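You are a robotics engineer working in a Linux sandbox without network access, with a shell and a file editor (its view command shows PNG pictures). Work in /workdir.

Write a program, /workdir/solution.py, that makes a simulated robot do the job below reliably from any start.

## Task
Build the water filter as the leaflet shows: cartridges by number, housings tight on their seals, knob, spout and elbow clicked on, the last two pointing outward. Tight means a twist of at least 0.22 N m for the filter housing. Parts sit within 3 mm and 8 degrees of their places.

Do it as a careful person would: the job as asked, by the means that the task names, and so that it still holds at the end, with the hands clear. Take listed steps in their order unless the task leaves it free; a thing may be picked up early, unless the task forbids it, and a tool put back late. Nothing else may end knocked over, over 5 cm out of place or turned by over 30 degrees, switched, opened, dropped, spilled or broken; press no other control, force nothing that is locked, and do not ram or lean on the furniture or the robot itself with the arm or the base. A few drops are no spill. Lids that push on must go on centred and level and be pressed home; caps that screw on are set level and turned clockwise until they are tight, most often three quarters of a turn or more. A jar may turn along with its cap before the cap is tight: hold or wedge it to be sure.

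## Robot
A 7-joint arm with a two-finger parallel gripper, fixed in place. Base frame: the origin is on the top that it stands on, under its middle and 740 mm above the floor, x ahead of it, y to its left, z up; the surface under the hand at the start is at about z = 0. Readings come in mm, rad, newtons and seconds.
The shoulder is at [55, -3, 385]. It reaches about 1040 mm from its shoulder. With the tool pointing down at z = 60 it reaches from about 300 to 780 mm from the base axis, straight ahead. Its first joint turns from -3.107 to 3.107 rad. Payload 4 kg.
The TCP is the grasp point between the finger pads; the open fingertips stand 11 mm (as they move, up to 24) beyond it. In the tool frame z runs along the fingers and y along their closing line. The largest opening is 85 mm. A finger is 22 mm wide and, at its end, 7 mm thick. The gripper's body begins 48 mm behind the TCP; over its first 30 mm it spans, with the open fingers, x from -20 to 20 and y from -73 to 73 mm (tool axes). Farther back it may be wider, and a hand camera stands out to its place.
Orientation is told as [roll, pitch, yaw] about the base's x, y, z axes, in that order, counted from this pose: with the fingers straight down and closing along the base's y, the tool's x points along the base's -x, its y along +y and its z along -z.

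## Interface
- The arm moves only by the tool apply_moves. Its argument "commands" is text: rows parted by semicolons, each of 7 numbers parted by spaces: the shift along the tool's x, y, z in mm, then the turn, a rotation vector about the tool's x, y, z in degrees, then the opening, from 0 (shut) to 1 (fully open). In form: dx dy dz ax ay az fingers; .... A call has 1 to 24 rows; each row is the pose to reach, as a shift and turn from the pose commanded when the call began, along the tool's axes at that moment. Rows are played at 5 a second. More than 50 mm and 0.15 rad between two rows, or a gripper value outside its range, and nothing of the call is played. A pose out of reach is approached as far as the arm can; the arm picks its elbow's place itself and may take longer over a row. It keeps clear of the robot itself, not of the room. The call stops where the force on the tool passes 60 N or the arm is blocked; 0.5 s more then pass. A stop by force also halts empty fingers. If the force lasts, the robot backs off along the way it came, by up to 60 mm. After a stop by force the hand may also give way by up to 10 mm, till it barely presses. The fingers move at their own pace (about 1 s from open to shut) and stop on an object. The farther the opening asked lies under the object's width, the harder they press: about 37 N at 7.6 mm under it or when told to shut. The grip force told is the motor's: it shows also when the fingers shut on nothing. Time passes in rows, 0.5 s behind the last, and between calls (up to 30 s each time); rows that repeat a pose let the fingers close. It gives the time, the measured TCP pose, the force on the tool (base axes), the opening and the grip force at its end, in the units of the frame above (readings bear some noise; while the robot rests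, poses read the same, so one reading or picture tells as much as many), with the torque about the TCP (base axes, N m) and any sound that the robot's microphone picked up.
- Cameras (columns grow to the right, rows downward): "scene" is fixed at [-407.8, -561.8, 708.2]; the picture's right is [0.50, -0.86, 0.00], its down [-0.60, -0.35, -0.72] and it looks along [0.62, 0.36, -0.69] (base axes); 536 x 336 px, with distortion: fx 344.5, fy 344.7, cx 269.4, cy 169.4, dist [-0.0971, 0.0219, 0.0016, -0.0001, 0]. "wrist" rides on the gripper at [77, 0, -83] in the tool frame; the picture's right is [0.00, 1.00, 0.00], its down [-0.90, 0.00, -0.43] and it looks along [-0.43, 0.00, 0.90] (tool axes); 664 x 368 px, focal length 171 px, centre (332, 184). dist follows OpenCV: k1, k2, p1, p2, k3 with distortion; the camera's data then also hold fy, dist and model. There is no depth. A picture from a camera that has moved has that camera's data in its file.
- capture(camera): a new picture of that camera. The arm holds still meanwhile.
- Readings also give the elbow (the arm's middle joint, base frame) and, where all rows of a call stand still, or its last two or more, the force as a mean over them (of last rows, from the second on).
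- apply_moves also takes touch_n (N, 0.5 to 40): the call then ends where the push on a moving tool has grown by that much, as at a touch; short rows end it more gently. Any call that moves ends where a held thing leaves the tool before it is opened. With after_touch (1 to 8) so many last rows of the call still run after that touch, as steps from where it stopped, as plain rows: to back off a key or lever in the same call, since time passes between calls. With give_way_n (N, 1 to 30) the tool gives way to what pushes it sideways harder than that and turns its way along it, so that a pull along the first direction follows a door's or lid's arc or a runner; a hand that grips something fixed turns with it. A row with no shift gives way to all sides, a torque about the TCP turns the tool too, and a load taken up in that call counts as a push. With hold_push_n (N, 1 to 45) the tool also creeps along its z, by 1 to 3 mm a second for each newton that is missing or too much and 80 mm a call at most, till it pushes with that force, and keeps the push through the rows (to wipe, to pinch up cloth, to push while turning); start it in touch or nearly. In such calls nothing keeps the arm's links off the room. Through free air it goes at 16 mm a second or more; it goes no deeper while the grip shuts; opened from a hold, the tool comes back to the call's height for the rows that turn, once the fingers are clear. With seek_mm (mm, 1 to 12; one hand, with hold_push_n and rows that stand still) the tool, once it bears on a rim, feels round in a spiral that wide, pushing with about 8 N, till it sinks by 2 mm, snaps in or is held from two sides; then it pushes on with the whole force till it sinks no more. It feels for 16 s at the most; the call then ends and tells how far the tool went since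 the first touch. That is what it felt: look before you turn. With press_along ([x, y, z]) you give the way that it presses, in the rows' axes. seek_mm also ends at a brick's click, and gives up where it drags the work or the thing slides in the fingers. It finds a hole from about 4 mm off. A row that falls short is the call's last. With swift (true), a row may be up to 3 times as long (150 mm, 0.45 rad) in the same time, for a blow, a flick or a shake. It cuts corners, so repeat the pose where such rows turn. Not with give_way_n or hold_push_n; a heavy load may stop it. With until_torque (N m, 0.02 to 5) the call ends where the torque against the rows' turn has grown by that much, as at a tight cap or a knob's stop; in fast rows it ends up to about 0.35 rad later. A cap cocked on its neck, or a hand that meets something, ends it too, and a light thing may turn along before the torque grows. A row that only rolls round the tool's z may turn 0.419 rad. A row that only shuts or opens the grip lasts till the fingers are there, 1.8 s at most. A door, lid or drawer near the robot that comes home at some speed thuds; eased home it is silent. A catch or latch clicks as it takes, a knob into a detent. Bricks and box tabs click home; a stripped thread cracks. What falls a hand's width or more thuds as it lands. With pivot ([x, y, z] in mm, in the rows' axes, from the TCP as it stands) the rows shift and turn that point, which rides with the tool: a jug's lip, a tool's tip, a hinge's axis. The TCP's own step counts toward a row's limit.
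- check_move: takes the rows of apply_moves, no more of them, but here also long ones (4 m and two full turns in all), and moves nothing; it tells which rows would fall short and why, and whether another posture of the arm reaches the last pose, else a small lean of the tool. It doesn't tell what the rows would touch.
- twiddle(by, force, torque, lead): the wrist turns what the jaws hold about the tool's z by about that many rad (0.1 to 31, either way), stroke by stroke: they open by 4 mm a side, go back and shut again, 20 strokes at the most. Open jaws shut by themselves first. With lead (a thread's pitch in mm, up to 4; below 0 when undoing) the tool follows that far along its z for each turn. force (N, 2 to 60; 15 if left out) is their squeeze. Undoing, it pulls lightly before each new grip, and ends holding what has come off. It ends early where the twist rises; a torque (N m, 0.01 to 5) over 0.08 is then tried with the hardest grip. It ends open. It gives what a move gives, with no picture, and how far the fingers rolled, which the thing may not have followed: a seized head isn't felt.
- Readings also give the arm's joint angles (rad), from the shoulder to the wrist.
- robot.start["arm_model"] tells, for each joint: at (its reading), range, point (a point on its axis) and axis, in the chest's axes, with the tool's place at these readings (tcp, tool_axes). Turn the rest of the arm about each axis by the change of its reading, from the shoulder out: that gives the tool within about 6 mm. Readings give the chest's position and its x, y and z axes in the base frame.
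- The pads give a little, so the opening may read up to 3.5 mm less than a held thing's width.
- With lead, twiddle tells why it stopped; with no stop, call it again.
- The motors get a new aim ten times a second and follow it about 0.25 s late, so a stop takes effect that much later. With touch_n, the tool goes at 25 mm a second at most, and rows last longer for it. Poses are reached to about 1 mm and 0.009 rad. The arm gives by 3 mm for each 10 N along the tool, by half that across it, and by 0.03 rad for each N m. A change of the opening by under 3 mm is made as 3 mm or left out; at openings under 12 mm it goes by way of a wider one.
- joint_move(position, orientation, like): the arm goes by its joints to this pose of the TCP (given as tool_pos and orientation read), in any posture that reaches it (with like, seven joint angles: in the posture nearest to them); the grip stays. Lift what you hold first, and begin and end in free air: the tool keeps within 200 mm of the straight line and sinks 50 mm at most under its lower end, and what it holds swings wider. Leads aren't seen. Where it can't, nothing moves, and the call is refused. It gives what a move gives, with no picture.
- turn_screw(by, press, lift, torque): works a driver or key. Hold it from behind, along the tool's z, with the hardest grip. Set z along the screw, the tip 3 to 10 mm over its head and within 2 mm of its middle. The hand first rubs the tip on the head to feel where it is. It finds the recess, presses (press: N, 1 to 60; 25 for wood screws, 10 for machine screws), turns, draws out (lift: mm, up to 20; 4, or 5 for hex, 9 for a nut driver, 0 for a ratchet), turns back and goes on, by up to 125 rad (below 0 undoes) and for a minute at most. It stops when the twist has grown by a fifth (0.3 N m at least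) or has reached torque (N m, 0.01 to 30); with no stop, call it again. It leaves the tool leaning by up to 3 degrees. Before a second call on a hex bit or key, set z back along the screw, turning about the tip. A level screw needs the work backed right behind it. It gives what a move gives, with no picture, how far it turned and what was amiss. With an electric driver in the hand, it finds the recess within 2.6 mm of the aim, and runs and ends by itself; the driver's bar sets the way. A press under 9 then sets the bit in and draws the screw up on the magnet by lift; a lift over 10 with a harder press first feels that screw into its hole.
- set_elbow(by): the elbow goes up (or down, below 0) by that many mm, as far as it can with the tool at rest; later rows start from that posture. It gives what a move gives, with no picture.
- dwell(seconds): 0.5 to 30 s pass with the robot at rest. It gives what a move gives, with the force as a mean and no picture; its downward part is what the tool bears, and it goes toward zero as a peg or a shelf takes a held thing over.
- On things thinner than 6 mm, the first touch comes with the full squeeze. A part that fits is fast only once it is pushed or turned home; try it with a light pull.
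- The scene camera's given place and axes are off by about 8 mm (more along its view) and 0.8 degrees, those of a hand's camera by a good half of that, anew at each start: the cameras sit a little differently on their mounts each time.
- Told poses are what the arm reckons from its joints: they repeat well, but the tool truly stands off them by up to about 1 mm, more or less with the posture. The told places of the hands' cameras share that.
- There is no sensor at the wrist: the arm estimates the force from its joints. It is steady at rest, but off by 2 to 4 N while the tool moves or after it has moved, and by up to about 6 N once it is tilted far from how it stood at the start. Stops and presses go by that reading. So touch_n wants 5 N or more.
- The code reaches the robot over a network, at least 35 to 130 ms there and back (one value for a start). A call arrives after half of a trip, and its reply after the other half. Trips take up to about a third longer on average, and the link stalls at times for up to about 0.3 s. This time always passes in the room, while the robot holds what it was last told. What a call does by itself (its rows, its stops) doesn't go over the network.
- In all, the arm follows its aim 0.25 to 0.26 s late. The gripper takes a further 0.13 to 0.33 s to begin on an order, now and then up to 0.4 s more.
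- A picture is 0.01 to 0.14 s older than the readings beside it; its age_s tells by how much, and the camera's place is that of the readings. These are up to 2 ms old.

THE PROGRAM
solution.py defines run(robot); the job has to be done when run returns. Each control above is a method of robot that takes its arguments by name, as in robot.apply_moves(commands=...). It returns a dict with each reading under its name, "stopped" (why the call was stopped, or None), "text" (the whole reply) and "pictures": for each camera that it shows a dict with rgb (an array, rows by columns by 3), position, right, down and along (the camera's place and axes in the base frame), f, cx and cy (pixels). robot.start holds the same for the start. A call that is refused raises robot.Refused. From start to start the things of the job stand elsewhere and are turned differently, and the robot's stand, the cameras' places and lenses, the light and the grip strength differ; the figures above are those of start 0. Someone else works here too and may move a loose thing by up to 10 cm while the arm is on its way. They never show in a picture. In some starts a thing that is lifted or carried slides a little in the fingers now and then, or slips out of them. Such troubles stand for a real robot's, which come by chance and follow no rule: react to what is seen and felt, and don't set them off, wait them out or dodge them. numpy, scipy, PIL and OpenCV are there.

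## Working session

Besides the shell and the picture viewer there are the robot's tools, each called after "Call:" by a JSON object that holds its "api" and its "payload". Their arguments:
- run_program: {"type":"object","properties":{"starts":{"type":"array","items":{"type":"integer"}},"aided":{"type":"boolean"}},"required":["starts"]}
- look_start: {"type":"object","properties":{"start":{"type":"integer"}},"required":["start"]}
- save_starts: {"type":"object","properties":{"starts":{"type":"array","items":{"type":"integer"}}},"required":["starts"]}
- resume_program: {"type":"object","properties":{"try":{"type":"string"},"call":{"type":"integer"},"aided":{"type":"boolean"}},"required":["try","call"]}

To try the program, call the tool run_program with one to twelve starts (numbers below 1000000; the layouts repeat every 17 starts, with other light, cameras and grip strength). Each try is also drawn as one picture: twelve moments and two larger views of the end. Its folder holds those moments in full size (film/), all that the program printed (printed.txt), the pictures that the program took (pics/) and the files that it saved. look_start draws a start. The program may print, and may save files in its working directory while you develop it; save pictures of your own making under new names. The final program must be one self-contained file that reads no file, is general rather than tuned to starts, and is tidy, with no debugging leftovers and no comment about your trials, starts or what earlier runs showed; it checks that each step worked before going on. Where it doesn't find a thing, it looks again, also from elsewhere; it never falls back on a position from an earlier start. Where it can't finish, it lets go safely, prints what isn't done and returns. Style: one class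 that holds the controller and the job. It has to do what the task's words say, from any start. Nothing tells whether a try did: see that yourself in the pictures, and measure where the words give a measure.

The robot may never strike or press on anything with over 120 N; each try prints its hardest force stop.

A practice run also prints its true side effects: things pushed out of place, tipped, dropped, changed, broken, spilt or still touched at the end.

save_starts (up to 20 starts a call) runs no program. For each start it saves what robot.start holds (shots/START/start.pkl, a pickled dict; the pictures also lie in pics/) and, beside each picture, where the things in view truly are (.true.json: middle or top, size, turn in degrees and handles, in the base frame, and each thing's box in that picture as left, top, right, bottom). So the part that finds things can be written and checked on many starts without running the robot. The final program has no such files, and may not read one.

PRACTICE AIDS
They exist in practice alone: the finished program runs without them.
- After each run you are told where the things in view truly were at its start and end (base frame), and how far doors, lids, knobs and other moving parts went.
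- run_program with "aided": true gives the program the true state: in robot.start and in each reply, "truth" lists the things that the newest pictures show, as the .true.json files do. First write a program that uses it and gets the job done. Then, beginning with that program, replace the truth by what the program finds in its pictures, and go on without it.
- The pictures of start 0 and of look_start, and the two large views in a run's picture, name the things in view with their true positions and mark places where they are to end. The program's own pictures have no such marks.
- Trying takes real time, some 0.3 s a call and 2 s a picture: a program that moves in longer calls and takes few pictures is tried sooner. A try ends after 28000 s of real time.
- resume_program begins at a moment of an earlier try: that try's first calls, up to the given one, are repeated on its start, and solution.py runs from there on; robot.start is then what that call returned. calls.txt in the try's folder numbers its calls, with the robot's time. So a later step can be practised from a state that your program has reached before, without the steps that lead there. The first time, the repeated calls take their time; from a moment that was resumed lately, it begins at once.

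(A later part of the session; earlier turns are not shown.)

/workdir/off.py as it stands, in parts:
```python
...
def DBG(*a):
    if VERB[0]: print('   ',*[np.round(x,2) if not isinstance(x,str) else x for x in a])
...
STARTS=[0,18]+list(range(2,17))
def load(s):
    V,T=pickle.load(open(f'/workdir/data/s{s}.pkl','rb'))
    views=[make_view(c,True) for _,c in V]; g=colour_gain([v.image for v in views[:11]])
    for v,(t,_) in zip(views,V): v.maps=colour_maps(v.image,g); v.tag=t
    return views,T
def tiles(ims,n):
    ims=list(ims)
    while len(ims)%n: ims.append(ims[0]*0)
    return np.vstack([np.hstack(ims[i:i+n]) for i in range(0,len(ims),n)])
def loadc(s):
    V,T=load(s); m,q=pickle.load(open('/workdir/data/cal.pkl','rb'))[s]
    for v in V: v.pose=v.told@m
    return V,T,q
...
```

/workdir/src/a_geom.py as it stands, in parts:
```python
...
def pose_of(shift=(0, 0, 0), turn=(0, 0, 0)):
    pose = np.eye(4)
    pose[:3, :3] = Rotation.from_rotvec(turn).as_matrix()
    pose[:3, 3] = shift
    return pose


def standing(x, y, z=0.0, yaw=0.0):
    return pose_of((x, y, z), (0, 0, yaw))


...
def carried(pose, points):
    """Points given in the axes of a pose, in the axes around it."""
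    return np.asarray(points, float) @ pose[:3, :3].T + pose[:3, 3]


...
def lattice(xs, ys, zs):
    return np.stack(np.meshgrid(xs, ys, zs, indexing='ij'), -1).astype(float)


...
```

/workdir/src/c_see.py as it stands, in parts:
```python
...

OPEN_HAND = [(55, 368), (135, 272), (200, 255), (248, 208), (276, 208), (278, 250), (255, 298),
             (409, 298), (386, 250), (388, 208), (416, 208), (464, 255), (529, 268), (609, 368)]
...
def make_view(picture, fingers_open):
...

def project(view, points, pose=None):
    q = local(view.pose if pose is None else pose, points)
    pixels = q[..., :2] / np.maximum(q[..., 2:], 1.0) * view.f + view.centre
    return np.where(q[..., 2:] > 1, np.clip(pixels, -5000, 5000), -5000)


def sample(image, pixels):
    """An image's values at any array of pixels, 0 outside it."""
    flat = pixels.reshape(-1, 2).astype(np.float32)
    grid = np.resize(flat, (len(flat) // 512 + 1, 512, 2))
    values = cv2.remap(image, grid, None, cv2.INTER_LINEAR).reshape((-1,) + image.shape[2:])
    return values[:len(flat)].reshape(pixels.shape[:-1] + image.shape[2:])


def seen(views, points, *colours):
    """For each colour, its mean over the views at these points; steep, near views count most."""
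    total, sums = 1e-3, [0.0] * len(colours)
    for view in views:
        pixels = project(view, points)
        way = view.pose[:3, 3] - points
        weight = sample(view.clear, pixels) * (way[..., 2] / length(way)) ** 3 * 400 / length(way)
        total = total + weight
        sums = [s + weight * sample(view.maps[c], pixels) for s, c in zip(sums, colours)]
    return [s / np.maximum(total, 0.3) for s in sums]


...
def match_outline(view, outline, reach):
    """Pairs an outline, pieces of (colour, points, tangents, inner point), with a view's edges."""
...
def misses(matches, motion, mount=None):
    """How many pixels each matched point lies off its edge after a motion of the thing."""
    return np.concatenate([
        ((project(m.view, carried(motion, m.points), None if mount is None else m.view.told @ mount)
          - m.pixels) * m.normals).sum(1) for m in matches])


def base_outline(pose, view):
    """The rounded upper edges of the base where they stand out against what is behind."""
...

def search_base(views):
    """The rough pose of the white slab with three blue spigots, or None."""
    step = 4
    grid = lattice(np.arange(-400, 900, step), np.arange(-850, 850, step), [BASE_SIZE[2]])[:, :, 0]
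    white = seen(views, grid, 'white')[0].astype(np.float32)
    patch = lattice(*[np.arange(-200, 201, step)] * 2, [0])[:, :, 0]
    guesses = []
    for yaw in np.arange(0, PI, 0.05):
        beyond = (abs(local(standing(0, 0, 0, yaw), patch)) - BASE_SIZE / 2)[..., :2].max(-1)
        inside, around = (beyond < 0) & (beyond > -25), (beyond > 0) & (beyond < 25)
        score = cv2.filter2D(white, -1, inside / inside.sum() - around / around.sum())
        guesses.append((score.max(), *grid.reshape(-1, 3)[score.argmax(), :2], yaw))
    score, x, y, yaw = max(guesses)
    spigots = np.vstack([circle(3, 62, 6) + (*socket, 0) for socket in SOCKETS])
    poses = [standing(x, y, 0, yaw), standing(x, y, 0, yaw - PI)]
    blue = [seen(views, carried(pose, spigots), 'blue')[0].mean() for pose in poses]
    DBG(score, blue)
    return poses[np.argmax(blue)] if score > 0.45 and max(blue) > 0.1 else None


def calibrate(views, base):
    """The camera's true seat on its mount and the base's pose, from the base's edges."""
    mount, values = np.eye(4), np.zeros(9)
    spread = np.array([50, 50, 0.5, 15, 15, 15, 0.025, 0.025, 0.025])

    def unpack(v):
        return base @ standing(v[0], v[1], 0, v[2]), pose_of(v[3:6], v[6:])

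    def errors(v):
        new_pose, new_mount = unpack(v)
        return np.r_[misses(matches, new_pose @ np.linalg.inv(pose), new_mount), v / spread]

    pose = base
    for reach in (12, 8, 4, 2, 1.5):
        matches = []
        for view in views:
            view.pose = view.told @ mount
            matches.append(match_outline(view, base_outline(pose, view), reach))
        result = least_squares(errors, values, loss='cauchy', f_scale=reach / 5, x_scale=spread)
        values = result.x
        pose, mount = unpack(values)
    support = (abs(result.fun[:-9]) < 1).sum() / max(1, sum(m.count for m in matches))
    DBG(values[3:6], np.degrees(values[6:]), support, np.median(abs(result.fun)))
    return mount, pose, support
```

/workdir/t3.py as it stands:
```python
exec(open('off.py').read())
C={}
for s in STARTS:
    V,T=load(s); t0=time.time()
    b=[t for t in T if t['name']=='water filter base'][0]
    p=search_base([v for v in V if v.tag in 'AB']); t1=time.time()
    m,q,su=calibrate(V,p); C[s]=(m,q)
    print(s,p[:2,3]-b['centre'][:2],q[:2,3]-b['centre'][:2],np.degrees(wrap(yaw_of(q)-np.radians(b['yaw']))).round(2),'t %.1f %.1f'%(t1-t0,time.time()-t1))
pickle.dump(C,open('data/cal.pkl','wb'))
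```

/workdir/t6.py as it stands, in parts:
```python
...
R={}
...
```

```bash
cd /workdir && cat >> t6.py <<'E'
for s in STARTS: print(s,sum(x[0]==s and x[1] for x in R['housing']),[x[5] for L in R.values() for x in L if x[0]==s and x[1]])
E
python t6.py | tail -17; grep -A1 go runs/013_start11/o.txt | tail -14 | cut -c1-200
```

```text
0 3 [0.8, 0.4, 1.1, 1.0, 0.7, 1.1, 0.5, 0.5, 1.1, 1.0, 1.7, 1.3]
18 3 [1.1, 0.3, 0.7, 0.7, 0.6, 0.6, 1.2, 0.6, 1.0, 1.2, 0.6, 0.3]
2 3 [0.8, 0.5, 1.0, 0.8, 1.1, 0.5, 0.9, 0.8, 0.4, 0.2, 0.8, 1.0]
3 3 [0.5, 0.4, 0.4, 1.2, 0.6, 1.0, 0.7, 0.2, 0.2, 0.8, 0.9, 1.3]
4 3 [1.1, 0.9, 1.7, 0.8, 0.2, 1.2, 1.6, 1.3, 1.4, 1.2, 0.1, 0.2]
5 3 [2.0, 0.6, 1.0, 1.1, 0.9, 0.6, 1.2, 1.2, 1.0, 0.8, 1.2, 0.9]
6 3 [1.2, 1.3, 0.5, 1.2, 0.5, 0.5, 2.3, 1.1, 1.0, 0.9, 0.5, 1.7]
7 3 [0.8, 0.4, 0.8, 0.4, 1.0, 0.5, 0.9, 1.1, 0.6, 1.0, 1.1, 0.7]
8 3 [1.6, 1.6, 1.3, 0.8, 0.6, 1.1, 1.5, 0.7, 0.9, 0.6, 1.0, 1.1]
9 3 [1.0, 0.7, 1.2, 0.6, 0.2, 1.1, 0.5, 1.0, 0.5, 0.6, 1.3, 1.9]
10 3 [1.0, 0.4, 1.1, 0.1, 1.0, 0.7, 0.4, 0.7, 0.4, 1.6, 0.5, 0.9]
11 2 [2.8, 3.6, 2.7, 1.3, 1.6, 2.9, 2.3, 2.4, 2.7, 1.4, 2.3]
12 3 [0.6, 1.0, 0.8, 1.4, 2.5, 2.2, 1.8, 1.0, 1.7, 2.2, 2.9, 1.4]
13 3 [1.2, 0.5, 0.6, 0.4, 0.7, 0.1, 0.9, 0.2, 0.3, 1.0, 1.5, 0.7]
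14 3 [0.3, 0.7, 0.5, 0.5, 0.9, 0.2, 0.1, 0.8, 0.8, 0.6, 0.4, 1.7]
15 3 [1.2, 1.1, 1.0, 0.8, 0.9, 0.9, 1.5, 1.3, 0.9, 0.9, 1.8, 1.4]
16 3 [0.2, 0.4, 0.5, 0.2, 0.4, 0.5, 0.3, 0.6, 0.5, 0.7, 0.2, 0.5]
   cam [ 76.7  -0.5 -83.6]
go [ 1.8562e+02 -2.8512e+02  3.4000e+02 -1.1600e+00 -2.0000e-01] err [-0.7  0.3 -0.1] [ 0.     0.002 -0.   ] [-2.189, 0.969, -2.079, 2.138, 0.998, 1.546, -1.279] [-1.6, -1.8, -0.9] 39.3
   cam [ 76.5   0.6 -83.6]
go [ 3.1824e+02  7.3930e+01  3.4000e+02  2.8000e-01 -2.0000e-01] err [-0.7 -0.4  0.3] [-0.002 -0.003  0.   ] [-1.049, 0.703, -2.065, 2.227, 0.801, 1.248, -1.065] [-1.1, -3.2, -1.1] 42.6
   cam [ 76.3  -0.  -83.1]
go [ 153.54 -254.73  340.     -3.69    0.  ] err [0.2 0.4 0.5] [0.002 0.    0.001] [-2.557, 0.143, -1.438, 2.07, 0.164, 1.058, -2.655] [-0.2, 0.5, 0.4] 50.1
go [ 153.54 -254.73  200.     -3.69    0.  ] err [0.2 0.2 0.3] [-0.002  0.    -0.001] [-1.81, 0.405, -0.744, 2.335, 0.522, 0.564, -3.035] [-1.9, -1.1, -0.8] 51.7
   cam [ 76.7  -0.  -83. ]
go [ 144.73 -217.51  165.     -2.09    0.  ] err [-0.2  0.4  0.2] [ 0.     0.002 -0.005] [-1.874, 0.548, -0.902, 2.489, 1.005, 0.508, -1.981] [-2.3, -1.0, 2.3] 55.2
   cam [ 76.8  -0.3 -83.3]
go [ 101.58 -224.79  200.     -0.49    0.  ] err [-0.3  0.1  0.8] [ 0.003  0.004 -0.003] [-2.368, 0.785, -1.491, 2.449, 1.044, 0.948, -0.367] [-1.1, -1.1, -0.6] 58.7
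   cam [ 76.5   0.4 -82.9]
go [ 114.56 -265.82  165.      1.11    0.  ] err [-0.3 -0.4  0.3] [-0.003  0.002 -0.002] [-2.248, 1.152, -1.562, 2.368, 1.274, 1.265, 1.035] [-2.3, -1.5, 0.0] 62.2
   cam [ 76.   -0.9 -83.4]
```

```bash
cd /workdir && cat > t7.py <<'E'
exec(open('off.py').read())
CAM=np.eye(4); CAM[:3,3]=(77,0,-83); CAM[:3,:3]=np.array([[0,1,0],[-0.9032,0,-0.4291],[-0.4291,0,0.9032]]).T
ims=[]
for s in STARTS:
    V,T,q=loadc(s); m=np.linalg.inv(V[0].told)@V[0].pose
    im=np.median([v.image[...,0] for v in V],0).astype(np.float32)
    g=lattice([11],np.arange(-70,70,.2),np.arange(30,-50,-.2))[0].transpose(1,0,2)
    a=sample(im,project(V[0],g,CAM@m)); ims.append(a/np.percentile(a,80))
    if s in(11,12,16):
        print(s,[ (v.tag,*(lambda r:((r[0][:2,3]-q[:2,3]).round(1).tolist()))(fit([v],'base',q,(5,5,0,0,0,.05)))) for v in V if match_outline(v,base_outline(q,v),2).count>80])
ref=np.mean(ims,0).astype(np.float32)
for s,a in zip(STARTS,ims):
    out=[]
    for x in (slice(50,200),slice(500,650)):
        W=np.eye(2,3,dtype=np.float32); cv2.findTransformECC(ref[40:260,x].copy(),a[40:260,x].astype(np.float32),W,cv2.MOTION_TRANSLATION); out.append(W[:,2]*.2)
    o=np.array(out); print(s,'dy %.2f dz %.2f  width %.2f roll %.2f'%(o[:,0].mean(),o[:,1].mean(),o[1,0]-o[0,0],o[1,1]-o[0,1]))
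cv2.imwrite('v/a.png',np.clip(tiles([ref,ims[0],ims[11],ims[12]],2)*200,0,255))
E
python t7.py
```

```text
11 [('A', -0.8, 0.9), ('A', 0.2, -0.9), ('B', -0.0, 0.3), ('B', -0.3, -0.1), ('B', -0.5, 0.1), ('C', 0.8, 0.6), ('D', -0.3, -0.4), ('D', 1.2, 1.1), ('D', 0.6, 0.4), ('D', -0.2, -0.3)]
12 [('A', 0.4, 0.1), ('A', 0.1, -0.0), ('B', -0.3, 0.5), ('C', -0.1, -0.3), ('C', -0.1, 0.1), ('C', 0.1, 0.6), ('D', 0.1, 0.5), ('D', -0.0, -0.2), ('D', 0.0, 0.1), ('D', -0.1, -0.2)]
16 [('A', -0.1, 0.2), ('A', -0.4, -0.2), ('B', -0.4, 0.1), ('B', -0.1, -0.1), ('B', -0.3, -0.3), ('C', -0.4, 0.5), ('D', -0.0, -0.3), ('D', 0.4, 0.6), ('D', 0.2, -0.0), ('D', -0.3, -0.5)]
0 dy 0.16 dz 0.07  width -0.29 roll -0.02
18 dy -0.27 dz 0.11  width -0.38 roll -0.31
2 dy -0.29 dz 0.35  width -0.12 roll -0.33
3 dy 0.42 dz -0.36  width 0.28 roll -0.36
4 dy 0.04 dz 0.44  width 0.06 roll 0.52
5 dy -0.34 dz -0.31  width 0.01 roll -0.06
6 dy -0.20 dz 0.61  width -0.56 roll 0.13
7 dy 0.22 dz 0.17  width -0.10 roll 0.21
8 dy 0.47 dz 0.71  width -0.48 roll -0.19
9 dy -0.00 dz -0.91  width 0.40 roll 0.29
10 dy 0.07 dz -0.08  width 0.28 roll 0.01
11 dy 0.38 dz -0.01  width 1.10 roll -1.29
12 dy -0.22 dz -0.42  width 0.24 roll 0.02
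13 dy 0.23 dz 0.07  width -0.25 roll 0.32
14 dy 0.11 dz 0.01  width -0.16 roll 0.26
15 dy -1.00 dz 0.00  width -0.58 roll 0.37
16 dy -0.02 dz -0.09  width -0.03 roll -0.02[ WARN:0@4.532] global loadsave.cpp:1063 imwrite_ Unsupported depth image for selected encoder is fallbacked to CV_8U.
```

View /workdir/v/a.png

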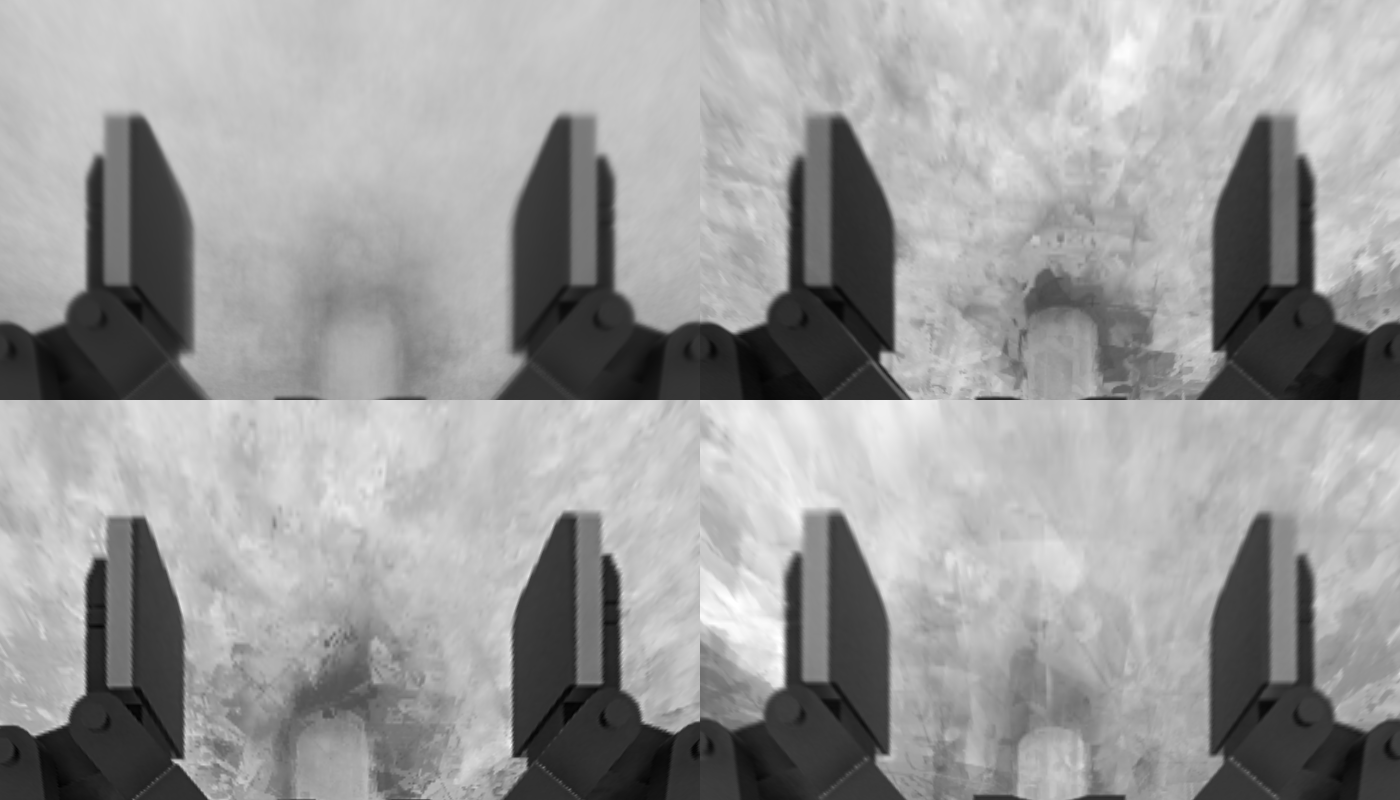

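```bash
cd /workdir && python - <<'E'
s=open('src/c_see.py').read()
s=s.replace('''def search_base(views):''','''def pad_outline(view):
    """The inner edges of the fully open pads, along their ends and their far sides."""
    tool, pieces = view.told @ np.linalg.inv(CAMERA), []
    for y in (-PADY, PADY):
        for ends in (((-7, y, PADZ), (4, y, PADZ)), ((-11, y, 4), (-11, y, -14))):
            points = carried(tool, np.linspace(*ends, 3))
            pieces.append(('black', points, points[1] - points[0], carried(tool, (0, y, -8))))
    return pieces


def search_base(views):''')
s=s.replace('''        return np.r_[misses(matches, new_pose @ np.linalg.inv(pose), new_mount), v / spread]''','''        return np.r_[misses(matches, new_pose @ np.linalg.inv(pose), new_mount),
                     PADW * misses(pads, np.eye(4), new_mount), v / spread]''')
s=s.replace('''        matches = []
        for view in views:
            view.pose = view.told @ mount
            matches.append(match_outline(view, base_outline(pose, view), reach))
''','''        for view in views:
            view.pose = view.told @ mount
        matches = [match_outline(view, base_outline(pose, view), reach) for view in views]
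        pads = [match_outline(view, pad_outline(view) if reach < 3 else [], reach) for view in views]
''')
s=s.replace("sum(m.count for m in matches))\n    DBG(values","sum(m.count for m in matches + pads))\n    DBG(values")
s=s.replace("from the base's edges.","from the base's and pads' edges.")
s=s.replace('''OPEN_HAND =''','''CAMERA = pose_of((77, 0, -83), (0, -0.4435, 0)) @ standing(0, 0, 0, PI / 2)
PADY, PADZ, PADW = 42.3, 11.5, 0
OPEN_HAND =''')
open('src/c_see.py','w').write(s)
E
cat > t8.py <<'E'
exec(open('off.py').read())
D=[]
for i in range(36):
    s=pickle.load(open(f'shots/{i}/start.pkl','rb')); v=make_view(s['pictures']['wrist'],True)
    T=pose_of(s['tool_pos']); T[:3,:3]=Rotation.from_euler('xyz',s['orientation']).as_matrix()*[-1,1,-1]
    E=np.linalg.inv(T)@v.told@np.linalg.inv(CAMERA); D.append([*E[:3,3],*Rotation.from_matrix(E[:3,:3]).as_rotvec()*1000,s['finger_gap'],*s['chest position']])
print(np.mean(D,0),np.std(D,0))
O=[]
for s in STARTS:
    V,T,q=loadc(s); r=[]
    for k in range(4):
        m=[match_outline(v,pad_outline(v)[k:k+1],2) for v in V]; e=misses(m,np.eye(4)); r.append(np.median(e))
    O.append(r); print(s,np.array(r),len(e),np.std(e).round(2))
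print(np.mean(O,0))
E
python t8.py
```

```text
[ -0.22   0.09  -0.52  -0.27  -1.4    0.02  85.17   0.01   0.02 384.79] [0.29 0.22 0.22 1.06 0.9  1.08 0.09 0.1  0.11 0.12]
0 [nan nan nan nan] 0 nan
18 [nan nan nan nan] 0 nan
2 [nan nan nan nan] 0 nan
3 [nan nan nan nan] 0 nan
4 [  nan   nan -2.64   nan] 0 nan
5 [nan nan nan nan] 0 nan
6 [nan nan nan nan] 0 nan
7 [nan nan nan nan] 0 nan
8 [nan nan nan nan] 0 nan
9 [nan nan nan nan] 0 nan
10 [nan nan nan nan] 0 nan
11 [0.46  nan  nan  nan] 0 nan
12 [nan nan nan nan] 0 nan
13 [nan nan nan nan] 0 nan
14 [nan nan nan nan] 0 nan
15 [1.5 nan nan nan] 0 nan
16 [nan nan nan nan] 0 nan
[nan nan nan nan]
numpy/_core/fromnumeric.py:3860: RuntimeWarning: Mean of empty slice.
  return _methods._mean(a, axis=axis, dtype=dtype,
numpy/_core/_methods.py:144: RuntimeWarning: invalid value encountered in scalar divide
  ret = ret.dtype.type(ret / rcount)
numpy/_core/_methods.py:222: RuntimeWarning: Degrees of freedom <= 0 for slice
  ret = _var(a, axis=axis, dtype=dtype, out=out, ddof=ddof,
numpy/_core/_methods.py:180: RuntimeWarning: invalid value encountered in divide
  arrmean = um.true_divide(arrmean, div, out=arrmean,
numpy/_core/_methods.py:214: RuntimeWarning: invalid value encountered in scalar divide
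  ret = ret.dtype.type(ret / rcount)
```

```bash
cd /workdir && python - <<'E'
s=open('src/c_see.py').read()
s=s.replace("pose_of((77, 0, -83), (0, -0.4435, 0))","pose_of((76.9, 0, -83.4), (0, -0.4449, 0))")
s=s.replace("pads = [match_outline(view, pad_outline(view) if reach < 3 else [], reach) for view in views]","pads = [match_outline(unmasked(view), pad_outline(view) if reach < 3 else [], reach)\n                for view in views]")
s=s.replace('''def project(view,''','''def unmasked(view):
    """The view with the pixels around the fingers."""
    return Record(**{**vars(view), 'clear': np.ones_like(view.clear)})


def project(view,''')
open('src/c_see.py','w').write(s)
E
sed -i 's/match_outline(v,pad/match_outline(unmasked(v),pad/' t8.py; python t8.py
```

```text
[  0.     0.09  -0.01  -0.27   0.     0.02  85.17   0.01   0.02 384.79] [0.29 0.22 0.22 1.06 0.9  1.08 0.09 0.1  0.11 0.12]
0 [1.65 0.57 1.71 0.76] 53 0.59
18 [1.44 0.66 1.23 0.46] 46 0.23
2 [1.54 0.49 1.51 0.51] 50 0.64
3 [1.18 0.39 1.79 1.05] 51 0.52
4 [1.83 0.55 1.54 0.24] 46 0.39
5 [1.81 0.72 1.15 0.08] 62 0.31
6 [ 2.46  1.05  1.14 -0.16] 43 0.17
7 [1.76 0.68 1.54 0.45] 51 0.13
8 [ 1.41 -0.04  2.14  0.93] 54 0.13
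9 [1.51 0.83 1.7  0.81] 56 0.42
10 [1.58 0.55 1.68 0.52] 46 0.41
11 [ 0.76 -0.46  2.43  1.78] 59 0.55
12 [1.43 1.03 0.95 0.42] 63 0.13
13 [1.84 0.58 1.25 0.32] 46 0.14
14 [1.7  0.77 1.45 0.61] 54 0.19
15 [ 1.67  1.44  0.66 -0.22] 50 0.17
16 [2.06 0.41 1.87 0.54] 61 0.19
[1.63 0.6  1.51 0.54]
```

```bash
cd /workdir && sed -i 's/PADY, PADZ, PADW = .*/PADY, PADZ, PADW = 42.63, 10.3, 1/' src/c_see.py && python t8.py | tail -1 && python t3.py | grep -v "^    0" | paste - - | cut -c1-130 && python t8.py | tail -18 | tr '\n' ' ' && python t6.py | tail -17
```

```text
[0.36 0.14 0.27 0.07]
    [2.09 1.06 4.01] [-0.17  0.04 -0.17] 0.93 0.13	0 [2. 2.] [-0.25 -0.03] -0.07 t 0.4 0.4
    [-1.79  2.72 -0.14] [-0.31 -0.15  0.2 ] 0.96 0.12	18 [0. 3.] [0.2 0.8] 0.54 t 0.4 0.4
    [-2.39  0.36 -1.82] [ 0.21 -0.03 -0.24] 0.93 0.11	2 [-1. -3.] [-0.67 -0.38] -0.01 t 0.4 0.4
    [2.3  0.12 1.16] [-0.   -0.05  0.49] 0.94 0.11	3 [-3.  1.] [-0.37  0.26] -0.07 t 0.4 0.4
    [ 3.05  2.19 -1.95] [-0.57  0.03  0.3 ] 0.98 0.15	4 [-1. -1.] [ 0.28 -0.92] -0.48 t 0.5 0.4
    [-0.74  2.79  5.3 ] [ 0.07  0.07 -0.06] 0.99 0.11	5 [-1. -2.] [ 0.11 -0.03] -0.41 t 0.4 0.4
    [2.64 3.23 5.26] [-0.46 -0.09 -0.19] 0.93 0.17	6 [0. 3.] [0.09 0.35] 0.14 t 0.5 0.4
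    [4.27 0.47 1.2 ] [ 0.09 -0.15  0.06] 0.98 0.1	7 [-4. -2.] [-0.75 -0.  ] -0.47 t 0.4 0.4
    [ 1.81 -0.48  1.32] [-0.11  0.38  0.15] 0.97 0.14	8 [-2. -1.] [-0.07 -0.23] -0.02 t 0.5 0.4
    [ 1.2  -3.91  4.53] [-0.4  -0.42  0.1 ] 0.96 0.13	9 [-1.  1.] [-1.14 -0.73] 0.46 t 0.5 0.4
    [ 1.69  2.34 -1.12] [ 0.31 -0.42  0.11] 0.97 0.1	10 [1. 0.] [-0.1 -0. ] 0.01 t 0.5 0.4
    [-5.37 -2.69 -7.42] [0.13 0.39 0.1 ] 0.92 0.18	11 [ 0. -3.] [ 1.94 -0.06] 0.34 t 0.5 0.5
    [ 0.27  2.22 -1.89] [ 0.41  0.25 -0.23] 0.92 0.1	12 [-1.  1.] [0.86 1.17] -0.37 t 0.5 0.4
    [ 4.48 -1.42  2.95] [ 0.59 -0.09  0.11] 0.96 0.11	13 [-4.  0.] [-0.49 -0.29] -0.22 t 0.5 0.3
    [3.02 0.52 1.82] [0.38 0.52 0.02] 0.95 0.1	14 [-1.  3.] [-0.23  0.28] 0.29 t 0.5 0.4
    [-3.93 -0.81 -2.34] [ 0.15 -0.33 -0.25] 0.94 0.16	15 [ 3. -1.] [-0.19  0.56] 0.05 t 0.5 0.4
    [ 1.04 -1.24  7.63] [ 0.45 -0.28  0.05] 0.97 0.12	16 [-1. -3.] [0.34 0.2 ] 0.28 t 0.4 0.4
0 [0.25 0.05 0.25 0.09] 48 0.25 18 [0.14 0.07 0.04 0.07] 46 0.23 2 [0.23 0.01 0.19 0.03] 53 0.54 3 [0.08 0.06 0.14 0.21] 51 0.5 4 [ 0.27  0.04  0.42 -0.06] 45 0.33 5 [ 0.17  0.06  0.04 -0.03] 62 0.31 6 [ 0.45  0.06  0.18 -0.05] 41 0.14 7 [0.28 0.08 0.3  0.02] 51 0.12 8 [ 0.32 -0.04  0.3   0.04] 52 0.17 9 [0.15 0.2  0.27 0.18] 56 0.42 10 [0.14 0.05 0.17 0.05] 47 0.45 11 [ 0.13 -0.01  0.14  0.18] 57 0.36 12 [ 0.03  0.14 -0.01  0.06] 63 0.13 13 [ 0.17  0.03  0.13 -0.01] 44 0.12 14 [0.24 0.12 0.15 0.09] 54 0.18 15 [-0.04  0.16 -0.07 -0.1 ] 51 0.17 16 [ 0.41 -0.05  0.38 -0.  ] 60 0.09 [0.2  0.06 0.18 0.05] 0 3 [0.7, 0.3, 1.0, 0.9, 0.7, 1.0, 0.4, 0.5, 1.0, 0.9, 1.6, 1.4]
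18 3 [1.0, 0.3, 0.7, 0.7, 0.6, 0.6, 1.2, 0.6, 1.0, 1.2, 0.6, 0.4]
2 3 [0.8, 0.5, 1.0, 0.8, 1.1, 0.5, 0.9, 0.8, 0.4, 0.1, 0.8, 1.1]
3 3 [0.5, 0.4, 0.4, 1.2, 0.6, 1.1, 0.7, 0.3, 0.2, 0.8, 0.9, 1.4]
4 3 [1.1, 0.9, 1.7, 0.9, 0.2, 1.2, 1.6, 1.2, 1.3, 1.2, 0.1, 0.3]
5 3 [1.9, 1.0, 0.6, 1.1, 0.9, 0.6, 1.2, 1.2, 1.0, 0.8, 1.2, 0.9]
6 3 [1.2, 1.5, 0.3, 1.1, 0.4, 0.6, 2.2, 1.0, 1.2, 0.9, 0.4, 1.8]
7 3 [0.7, 0.4, 0.8, 0.4, 0.9, 0.5, 0.9, 1.0, 0.6, 1.0, 1.0, 0.6]
8 3 [1.7, 1.7, 1.4, 0.8, 0.6, 1.1, 0.8, 1.5, 0.9, 0.7, 1.0, 1.1]
9 3 [1.0, 0.8, 1.1, 0.7, 0.3, 1.1, 0.4, 1.0, 0.5, 0.6, 1.2, 1.9]
10 3 [1.0, 0.4, 1.1, 0.1, 1.0, 0.7, 0.4, 0.7, 0.4, 1.5, 0.5, 0.8]
11 2 [2.4, 3.0, 2.4, 1.4, 1.6, 2.6, 2.0, 2.1, 2.6, 1.4, 2.1]
12 3 [0.6, 1.0, 0.8, 1.5, 2.5, 2.1, 1.8, 1.0, 1.6, 2.2, 2.9, 1.5]
13 3 [1.2, 0.6, 0.7, 0.5, 0.7, 0.1, 0.9, 0.2, 0.3, 1.0, 1.2, 0.9]
14 3 [0.3, 0.8, 0.4, 0.5, 0.9, 0.2, 0.2, 0.7, 0.8, 0.8, 0.3, 1.8]
15 3 [1.1, 1.1, 1.0, 1.1, 0.9, 0.9, 1.5, 1.3, 0.9, 1.1, 2.0, 1.5]
16 3 [0.3, 0.4, 0.4, 0.2, 0.4, 0.5, 0.3, 0.5, 0.5, 0.6, 0.3, 0.5]
```

```bash
cd /workdir && sed -i 's/PADY, PADZ, PADW = .*/PADY, PADZ, PADW = 42.7, 10.0, 1/' src/c_see.py; ls runs | head -11 | tr '\n' ' '; grep -h -i "turn\|stroke\|twid" runs/007*/o.txt runs/007*/printed.txt runs/008*/o.txt runs/009*/o.txt 2>/dev/null | cut -c1-250 | head -40; grep -n "until_torque\|twiddle" dev/e*.py | cut -c1-220
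```

```text
002_start0 003_start1 004_start8 005_start1 006_start1 007_start1 008_start1 009_start1 011_start1 012_start0 012_start2 joints allow a turn about the tool's z of: [4.014, -4.363]
joints allow a turn about the tool's z of: [4.014, -4.363]
joints allow a turn about the tool's z of: [4.014, -4.014]
joints allow a turn about the tool's z of: [4.014, -4.014]
turn | p 498.5 -134.8 167.8 yaw -1.28 F -3.7 2.5 10.7 M -0.18 0.21 0.05 g 55.7 36.5 
turn | p 498.6 -134.8 167.6 yaw -1.78 F -2.8 2 11.9 M -0.01 0.38 -0.01 g 55.7 36.4 
turn | p 498.7 -134.7 167.3 yaw -2.28 F -3.1 2.6 12.3 M -0.09 0.29 -0.02 g 55.7 36.6 
turn | p 498.7 -134.8 167.1 yaw -2.78 F -4.2 1.5 10.2 M 0.02 0.19 0.1 g 55.7 36.6 
turn | p 498.7 -135 166.8 yaw 3.00 F -4.5 1.7 10.4 M -0.12 0.04 0.05 g 55.7 36.7 
turn | p 498.6 -135 166.6 yaw 2.50 F -3 3.1 10.5 M -0.29 0.2 0.03 g 55.7 36.1 
turn | p 498.5 -135.1 166.4 yaw 2.00 F -2.8 2.3 9.5 M -0.18 0.16 -0.09 g 55.7 36.0 
turn | p 498.3 -135.1 166.1 yaw 1.50 F -3.3 2 10.6 M -0.11 -0.04 0.03 g 55.7 36.0 
turn | p 498.3 -135 165.6 yaw 1.00 F -2.4 1.4 7.9 M -0.03 0.15 0.07 g 55.7 36.8 
turn | p 498.2 -134.9 165.3 yaw 0.50 F -2.1 2 8 M -0.23 0.1 0.03 g 55.7 35.9 
    turned filter housing [498.0, -135.0, 108.0] yaw -38.0 tilt 0 [51.0, 166.0]
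joints allow a turn about the tool's z of: [6.283, -1.745]
joints allow a turn about the tool's z of: [6.283, -1.571]
joints allow a turn about the tool's z of: [6.283, -1.571]
tw 180.7 12.4 | p 498 -135.5 164.8 yaw 0.49 F 0.6 0.3 -1.9 M -0.06 0.1 -0.04 g 69.2 0.0 fingers rolled=4.992 strokes=2
    turned filter housing [498.0, -135.0, 108.0] yaw -39.0 tilt 0 [51.0, 166.0]
    turned base [436.0, -77.0, 34.0] yaw -49.0 tilt 0 [0.0, 68.0]
tw 212.6 26.1 | p 498.3 -134.4 163.2 yaw 1.79 F 0.6 0.7 -0.3 M -0.2 0.21 0.01 g 69.2 0.1 fingers rolled=4.992 strokes=3
    turned filter housing [498.0, -135.0, 106.0] yaw 35.0 tilt 0 [48.0, 163.0]
    turned base [436.0, -77.0, 34.0] yaw -49.0 tilt 0 [0.0, 68.0]
tw 239.3 25.9 | p 497.8 -135 162 yaw 2.16 F 0.9 0.3 -1.3 M -0.09 0.25 -0.04 g 69.2 0.2 stopped=the twist at the wrist rose to the torque asked for fingers rolled=2.775 strokes=4
    turned filter housing [498.0, -136.0, 104.0] yaw -121.0 tilt 0 [47.0, 162.0]
    turned base [436.0, -77.0, 34.0] yaw -49.0 tilt 0 [0.0, 68.0]
tw 251.4 11.2 | p 497.8 -135 162.1 yaw 2.14 F 2 -0.4 -1.5 M -0.05 0.4 -0.02 g 69.2 0.0 stopped=the twist at the wrist rose to the torque asked for fingers rolled=0.0 strokes=2
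    turned filter housing [498.0, -136.0, 104.0] yaw -121.0 tilt 0 [47.0, 162.0]
    turned base [436.0, -77.0, 34.0] yaw -49.0 tilt 0 [0.0, 68.0]
dev/e4.py:28:            r=a.line(a.p,rz(-0.5)@a.R,astep=0.13,until_torque=0.4); brief('turn',r)
dev/e6.py:9:        t=time.time(); r=robot.twiddle(by=5,force=15,torque=0.35,lead=3); a.last=r; brief('tw %.1f %.1f'%(r['time_s'],time.time()-t),r); a.near('turned',name); a.near('turned','base')
```

```bash
cd /workdir && cat dev/e5.py | tail -22 | cut -c1-200; cat runs/008*/o.txt runs/008*/printed.txt | cut -c1-170 | tail -14
```

```text
        a.near('turned',name); a.near('turned','base')
        a.grip(75); a.z(220); a.near('after',name)
        if done: break
    def press(name,z0,zs):
        for z in zs:
            r=a.z(z+z0,step=2)
            if r['force'][2]>33: break
        a.near('down',name)
    name='flow knob'
    a.go([371,231,130],np.radians(-100),g=45/85,zs=200); a.z(32,step=20); a.grip(0); a.z(230); a.near('lift',name)
    n=bc+Rb@[146,-26.5,0]
    a.go([n[0],n[1],200],by+np.pi,zs=230); a.z(32+60,step=5,touch_n=8); a.near('over',name)
    press(name,32,(55,52,49,46,44,42,40,38,36,34,32,30,28))
    a.grip(40); a.z(200); a.near('after',name)
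    name='gooseneck spout'; sy=np.radians(-152); f=np.array([529,-436,0])+rz(sy)@[-19.5,0,0]
    g=f+rz(sy)@[5,0,0]
    a.go([g[0],g[1],170],sy+np.pi,g=40/85,zs=200); a.z(115,step=20); a.grip(0); a.near('grip',name); a.z(220); a.near('lift',name)
    n=bc+Rb@[146+5,26,0]
    a.line([n[0],n[1],220],down(by+np.pi),step=20); a.z(115+60,step=5,touch_n=8); a.near('over',name)
    press(name,115,(55,52,49,46,44,42,40,38,36,34,32,30,28))
    a.grip(30); a.z(230); a.near('after',name); a.near('after','base')
    a.dump(); pad()
z 157.0 | p 556.4 -172.3 161.2 yaw 2.29 F -1 1.6 4.4 M -0.14 0.15 -0.03 g 8.4 37.0 
z 155.0 | p 556.6 -172.4 161.2 yaw 2.29 F -2 1.7 8.3 M -0.1 0.21 -0.02 g 8.4 36.9 
z 153.0 | p 557.1 -172.1 160.9 yaw 2.29 F -2.8 2 11.8 M -0.06 0.27 -0.02 g 8.4 36.8 
z 151.0 | p 557.3 -172.2 160.8 yaw 2.29 F -2.9 1.7 13.5 M 0.05 0.35 -0.03 g 8.4 36.4 
z 149.0 | p 557.6 -172.3 160.9 yaw 2.30 F -3.4 1.8 16.5 M 0.12 0.46 -0.01 g 8.4 36.9 
z 147.0 | p 557.4 -172.1 160.1 yaw 2.30 F -3.2 2.9 18.9 M 0.04 0.45 0 g 8.4 36.5 heard=snap
z 145.0 | p 557.4 -172.1 160.1 yaw 2.30 F -5.6 3.1 22.4 M 0.03 0.46 0.02 g 8.4 36.4 
z 143.0 | p 557.4 -172.1 160 yaw 2.30 F -7 3.4 26 M 0.04 0.48 0.01 g 8.4 36.7 
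    down gooseneck spout [567.0, -183.0, 107.0] yaw -48.0 tilt 0 [42.0, 173.0]
grip 30 | p 556.8 -171.7 159.9 yaw 2.29 F 1.7 1 -1.4 M -0.18 0.26 -0.02 g 30.4 0.1 
z 230.0 | p 555.2 -172.8 230.1 yaw 2.29 F -0.5 0.4 -2 M -0.13 0.08 -0.07 g 30.4 0.0 
    after gooseneck spout [566.0, -183.0, 107.0] yaw -48.0 tilt 0 [42.0, 173.0]
    after base [437.0, -76.0, 34.0] yaw -48.0 tilt 0 [0.0, 68.0]
..........................................................................................................................................................................cat: 'runs/008*/o.txt': No such file or directory
```

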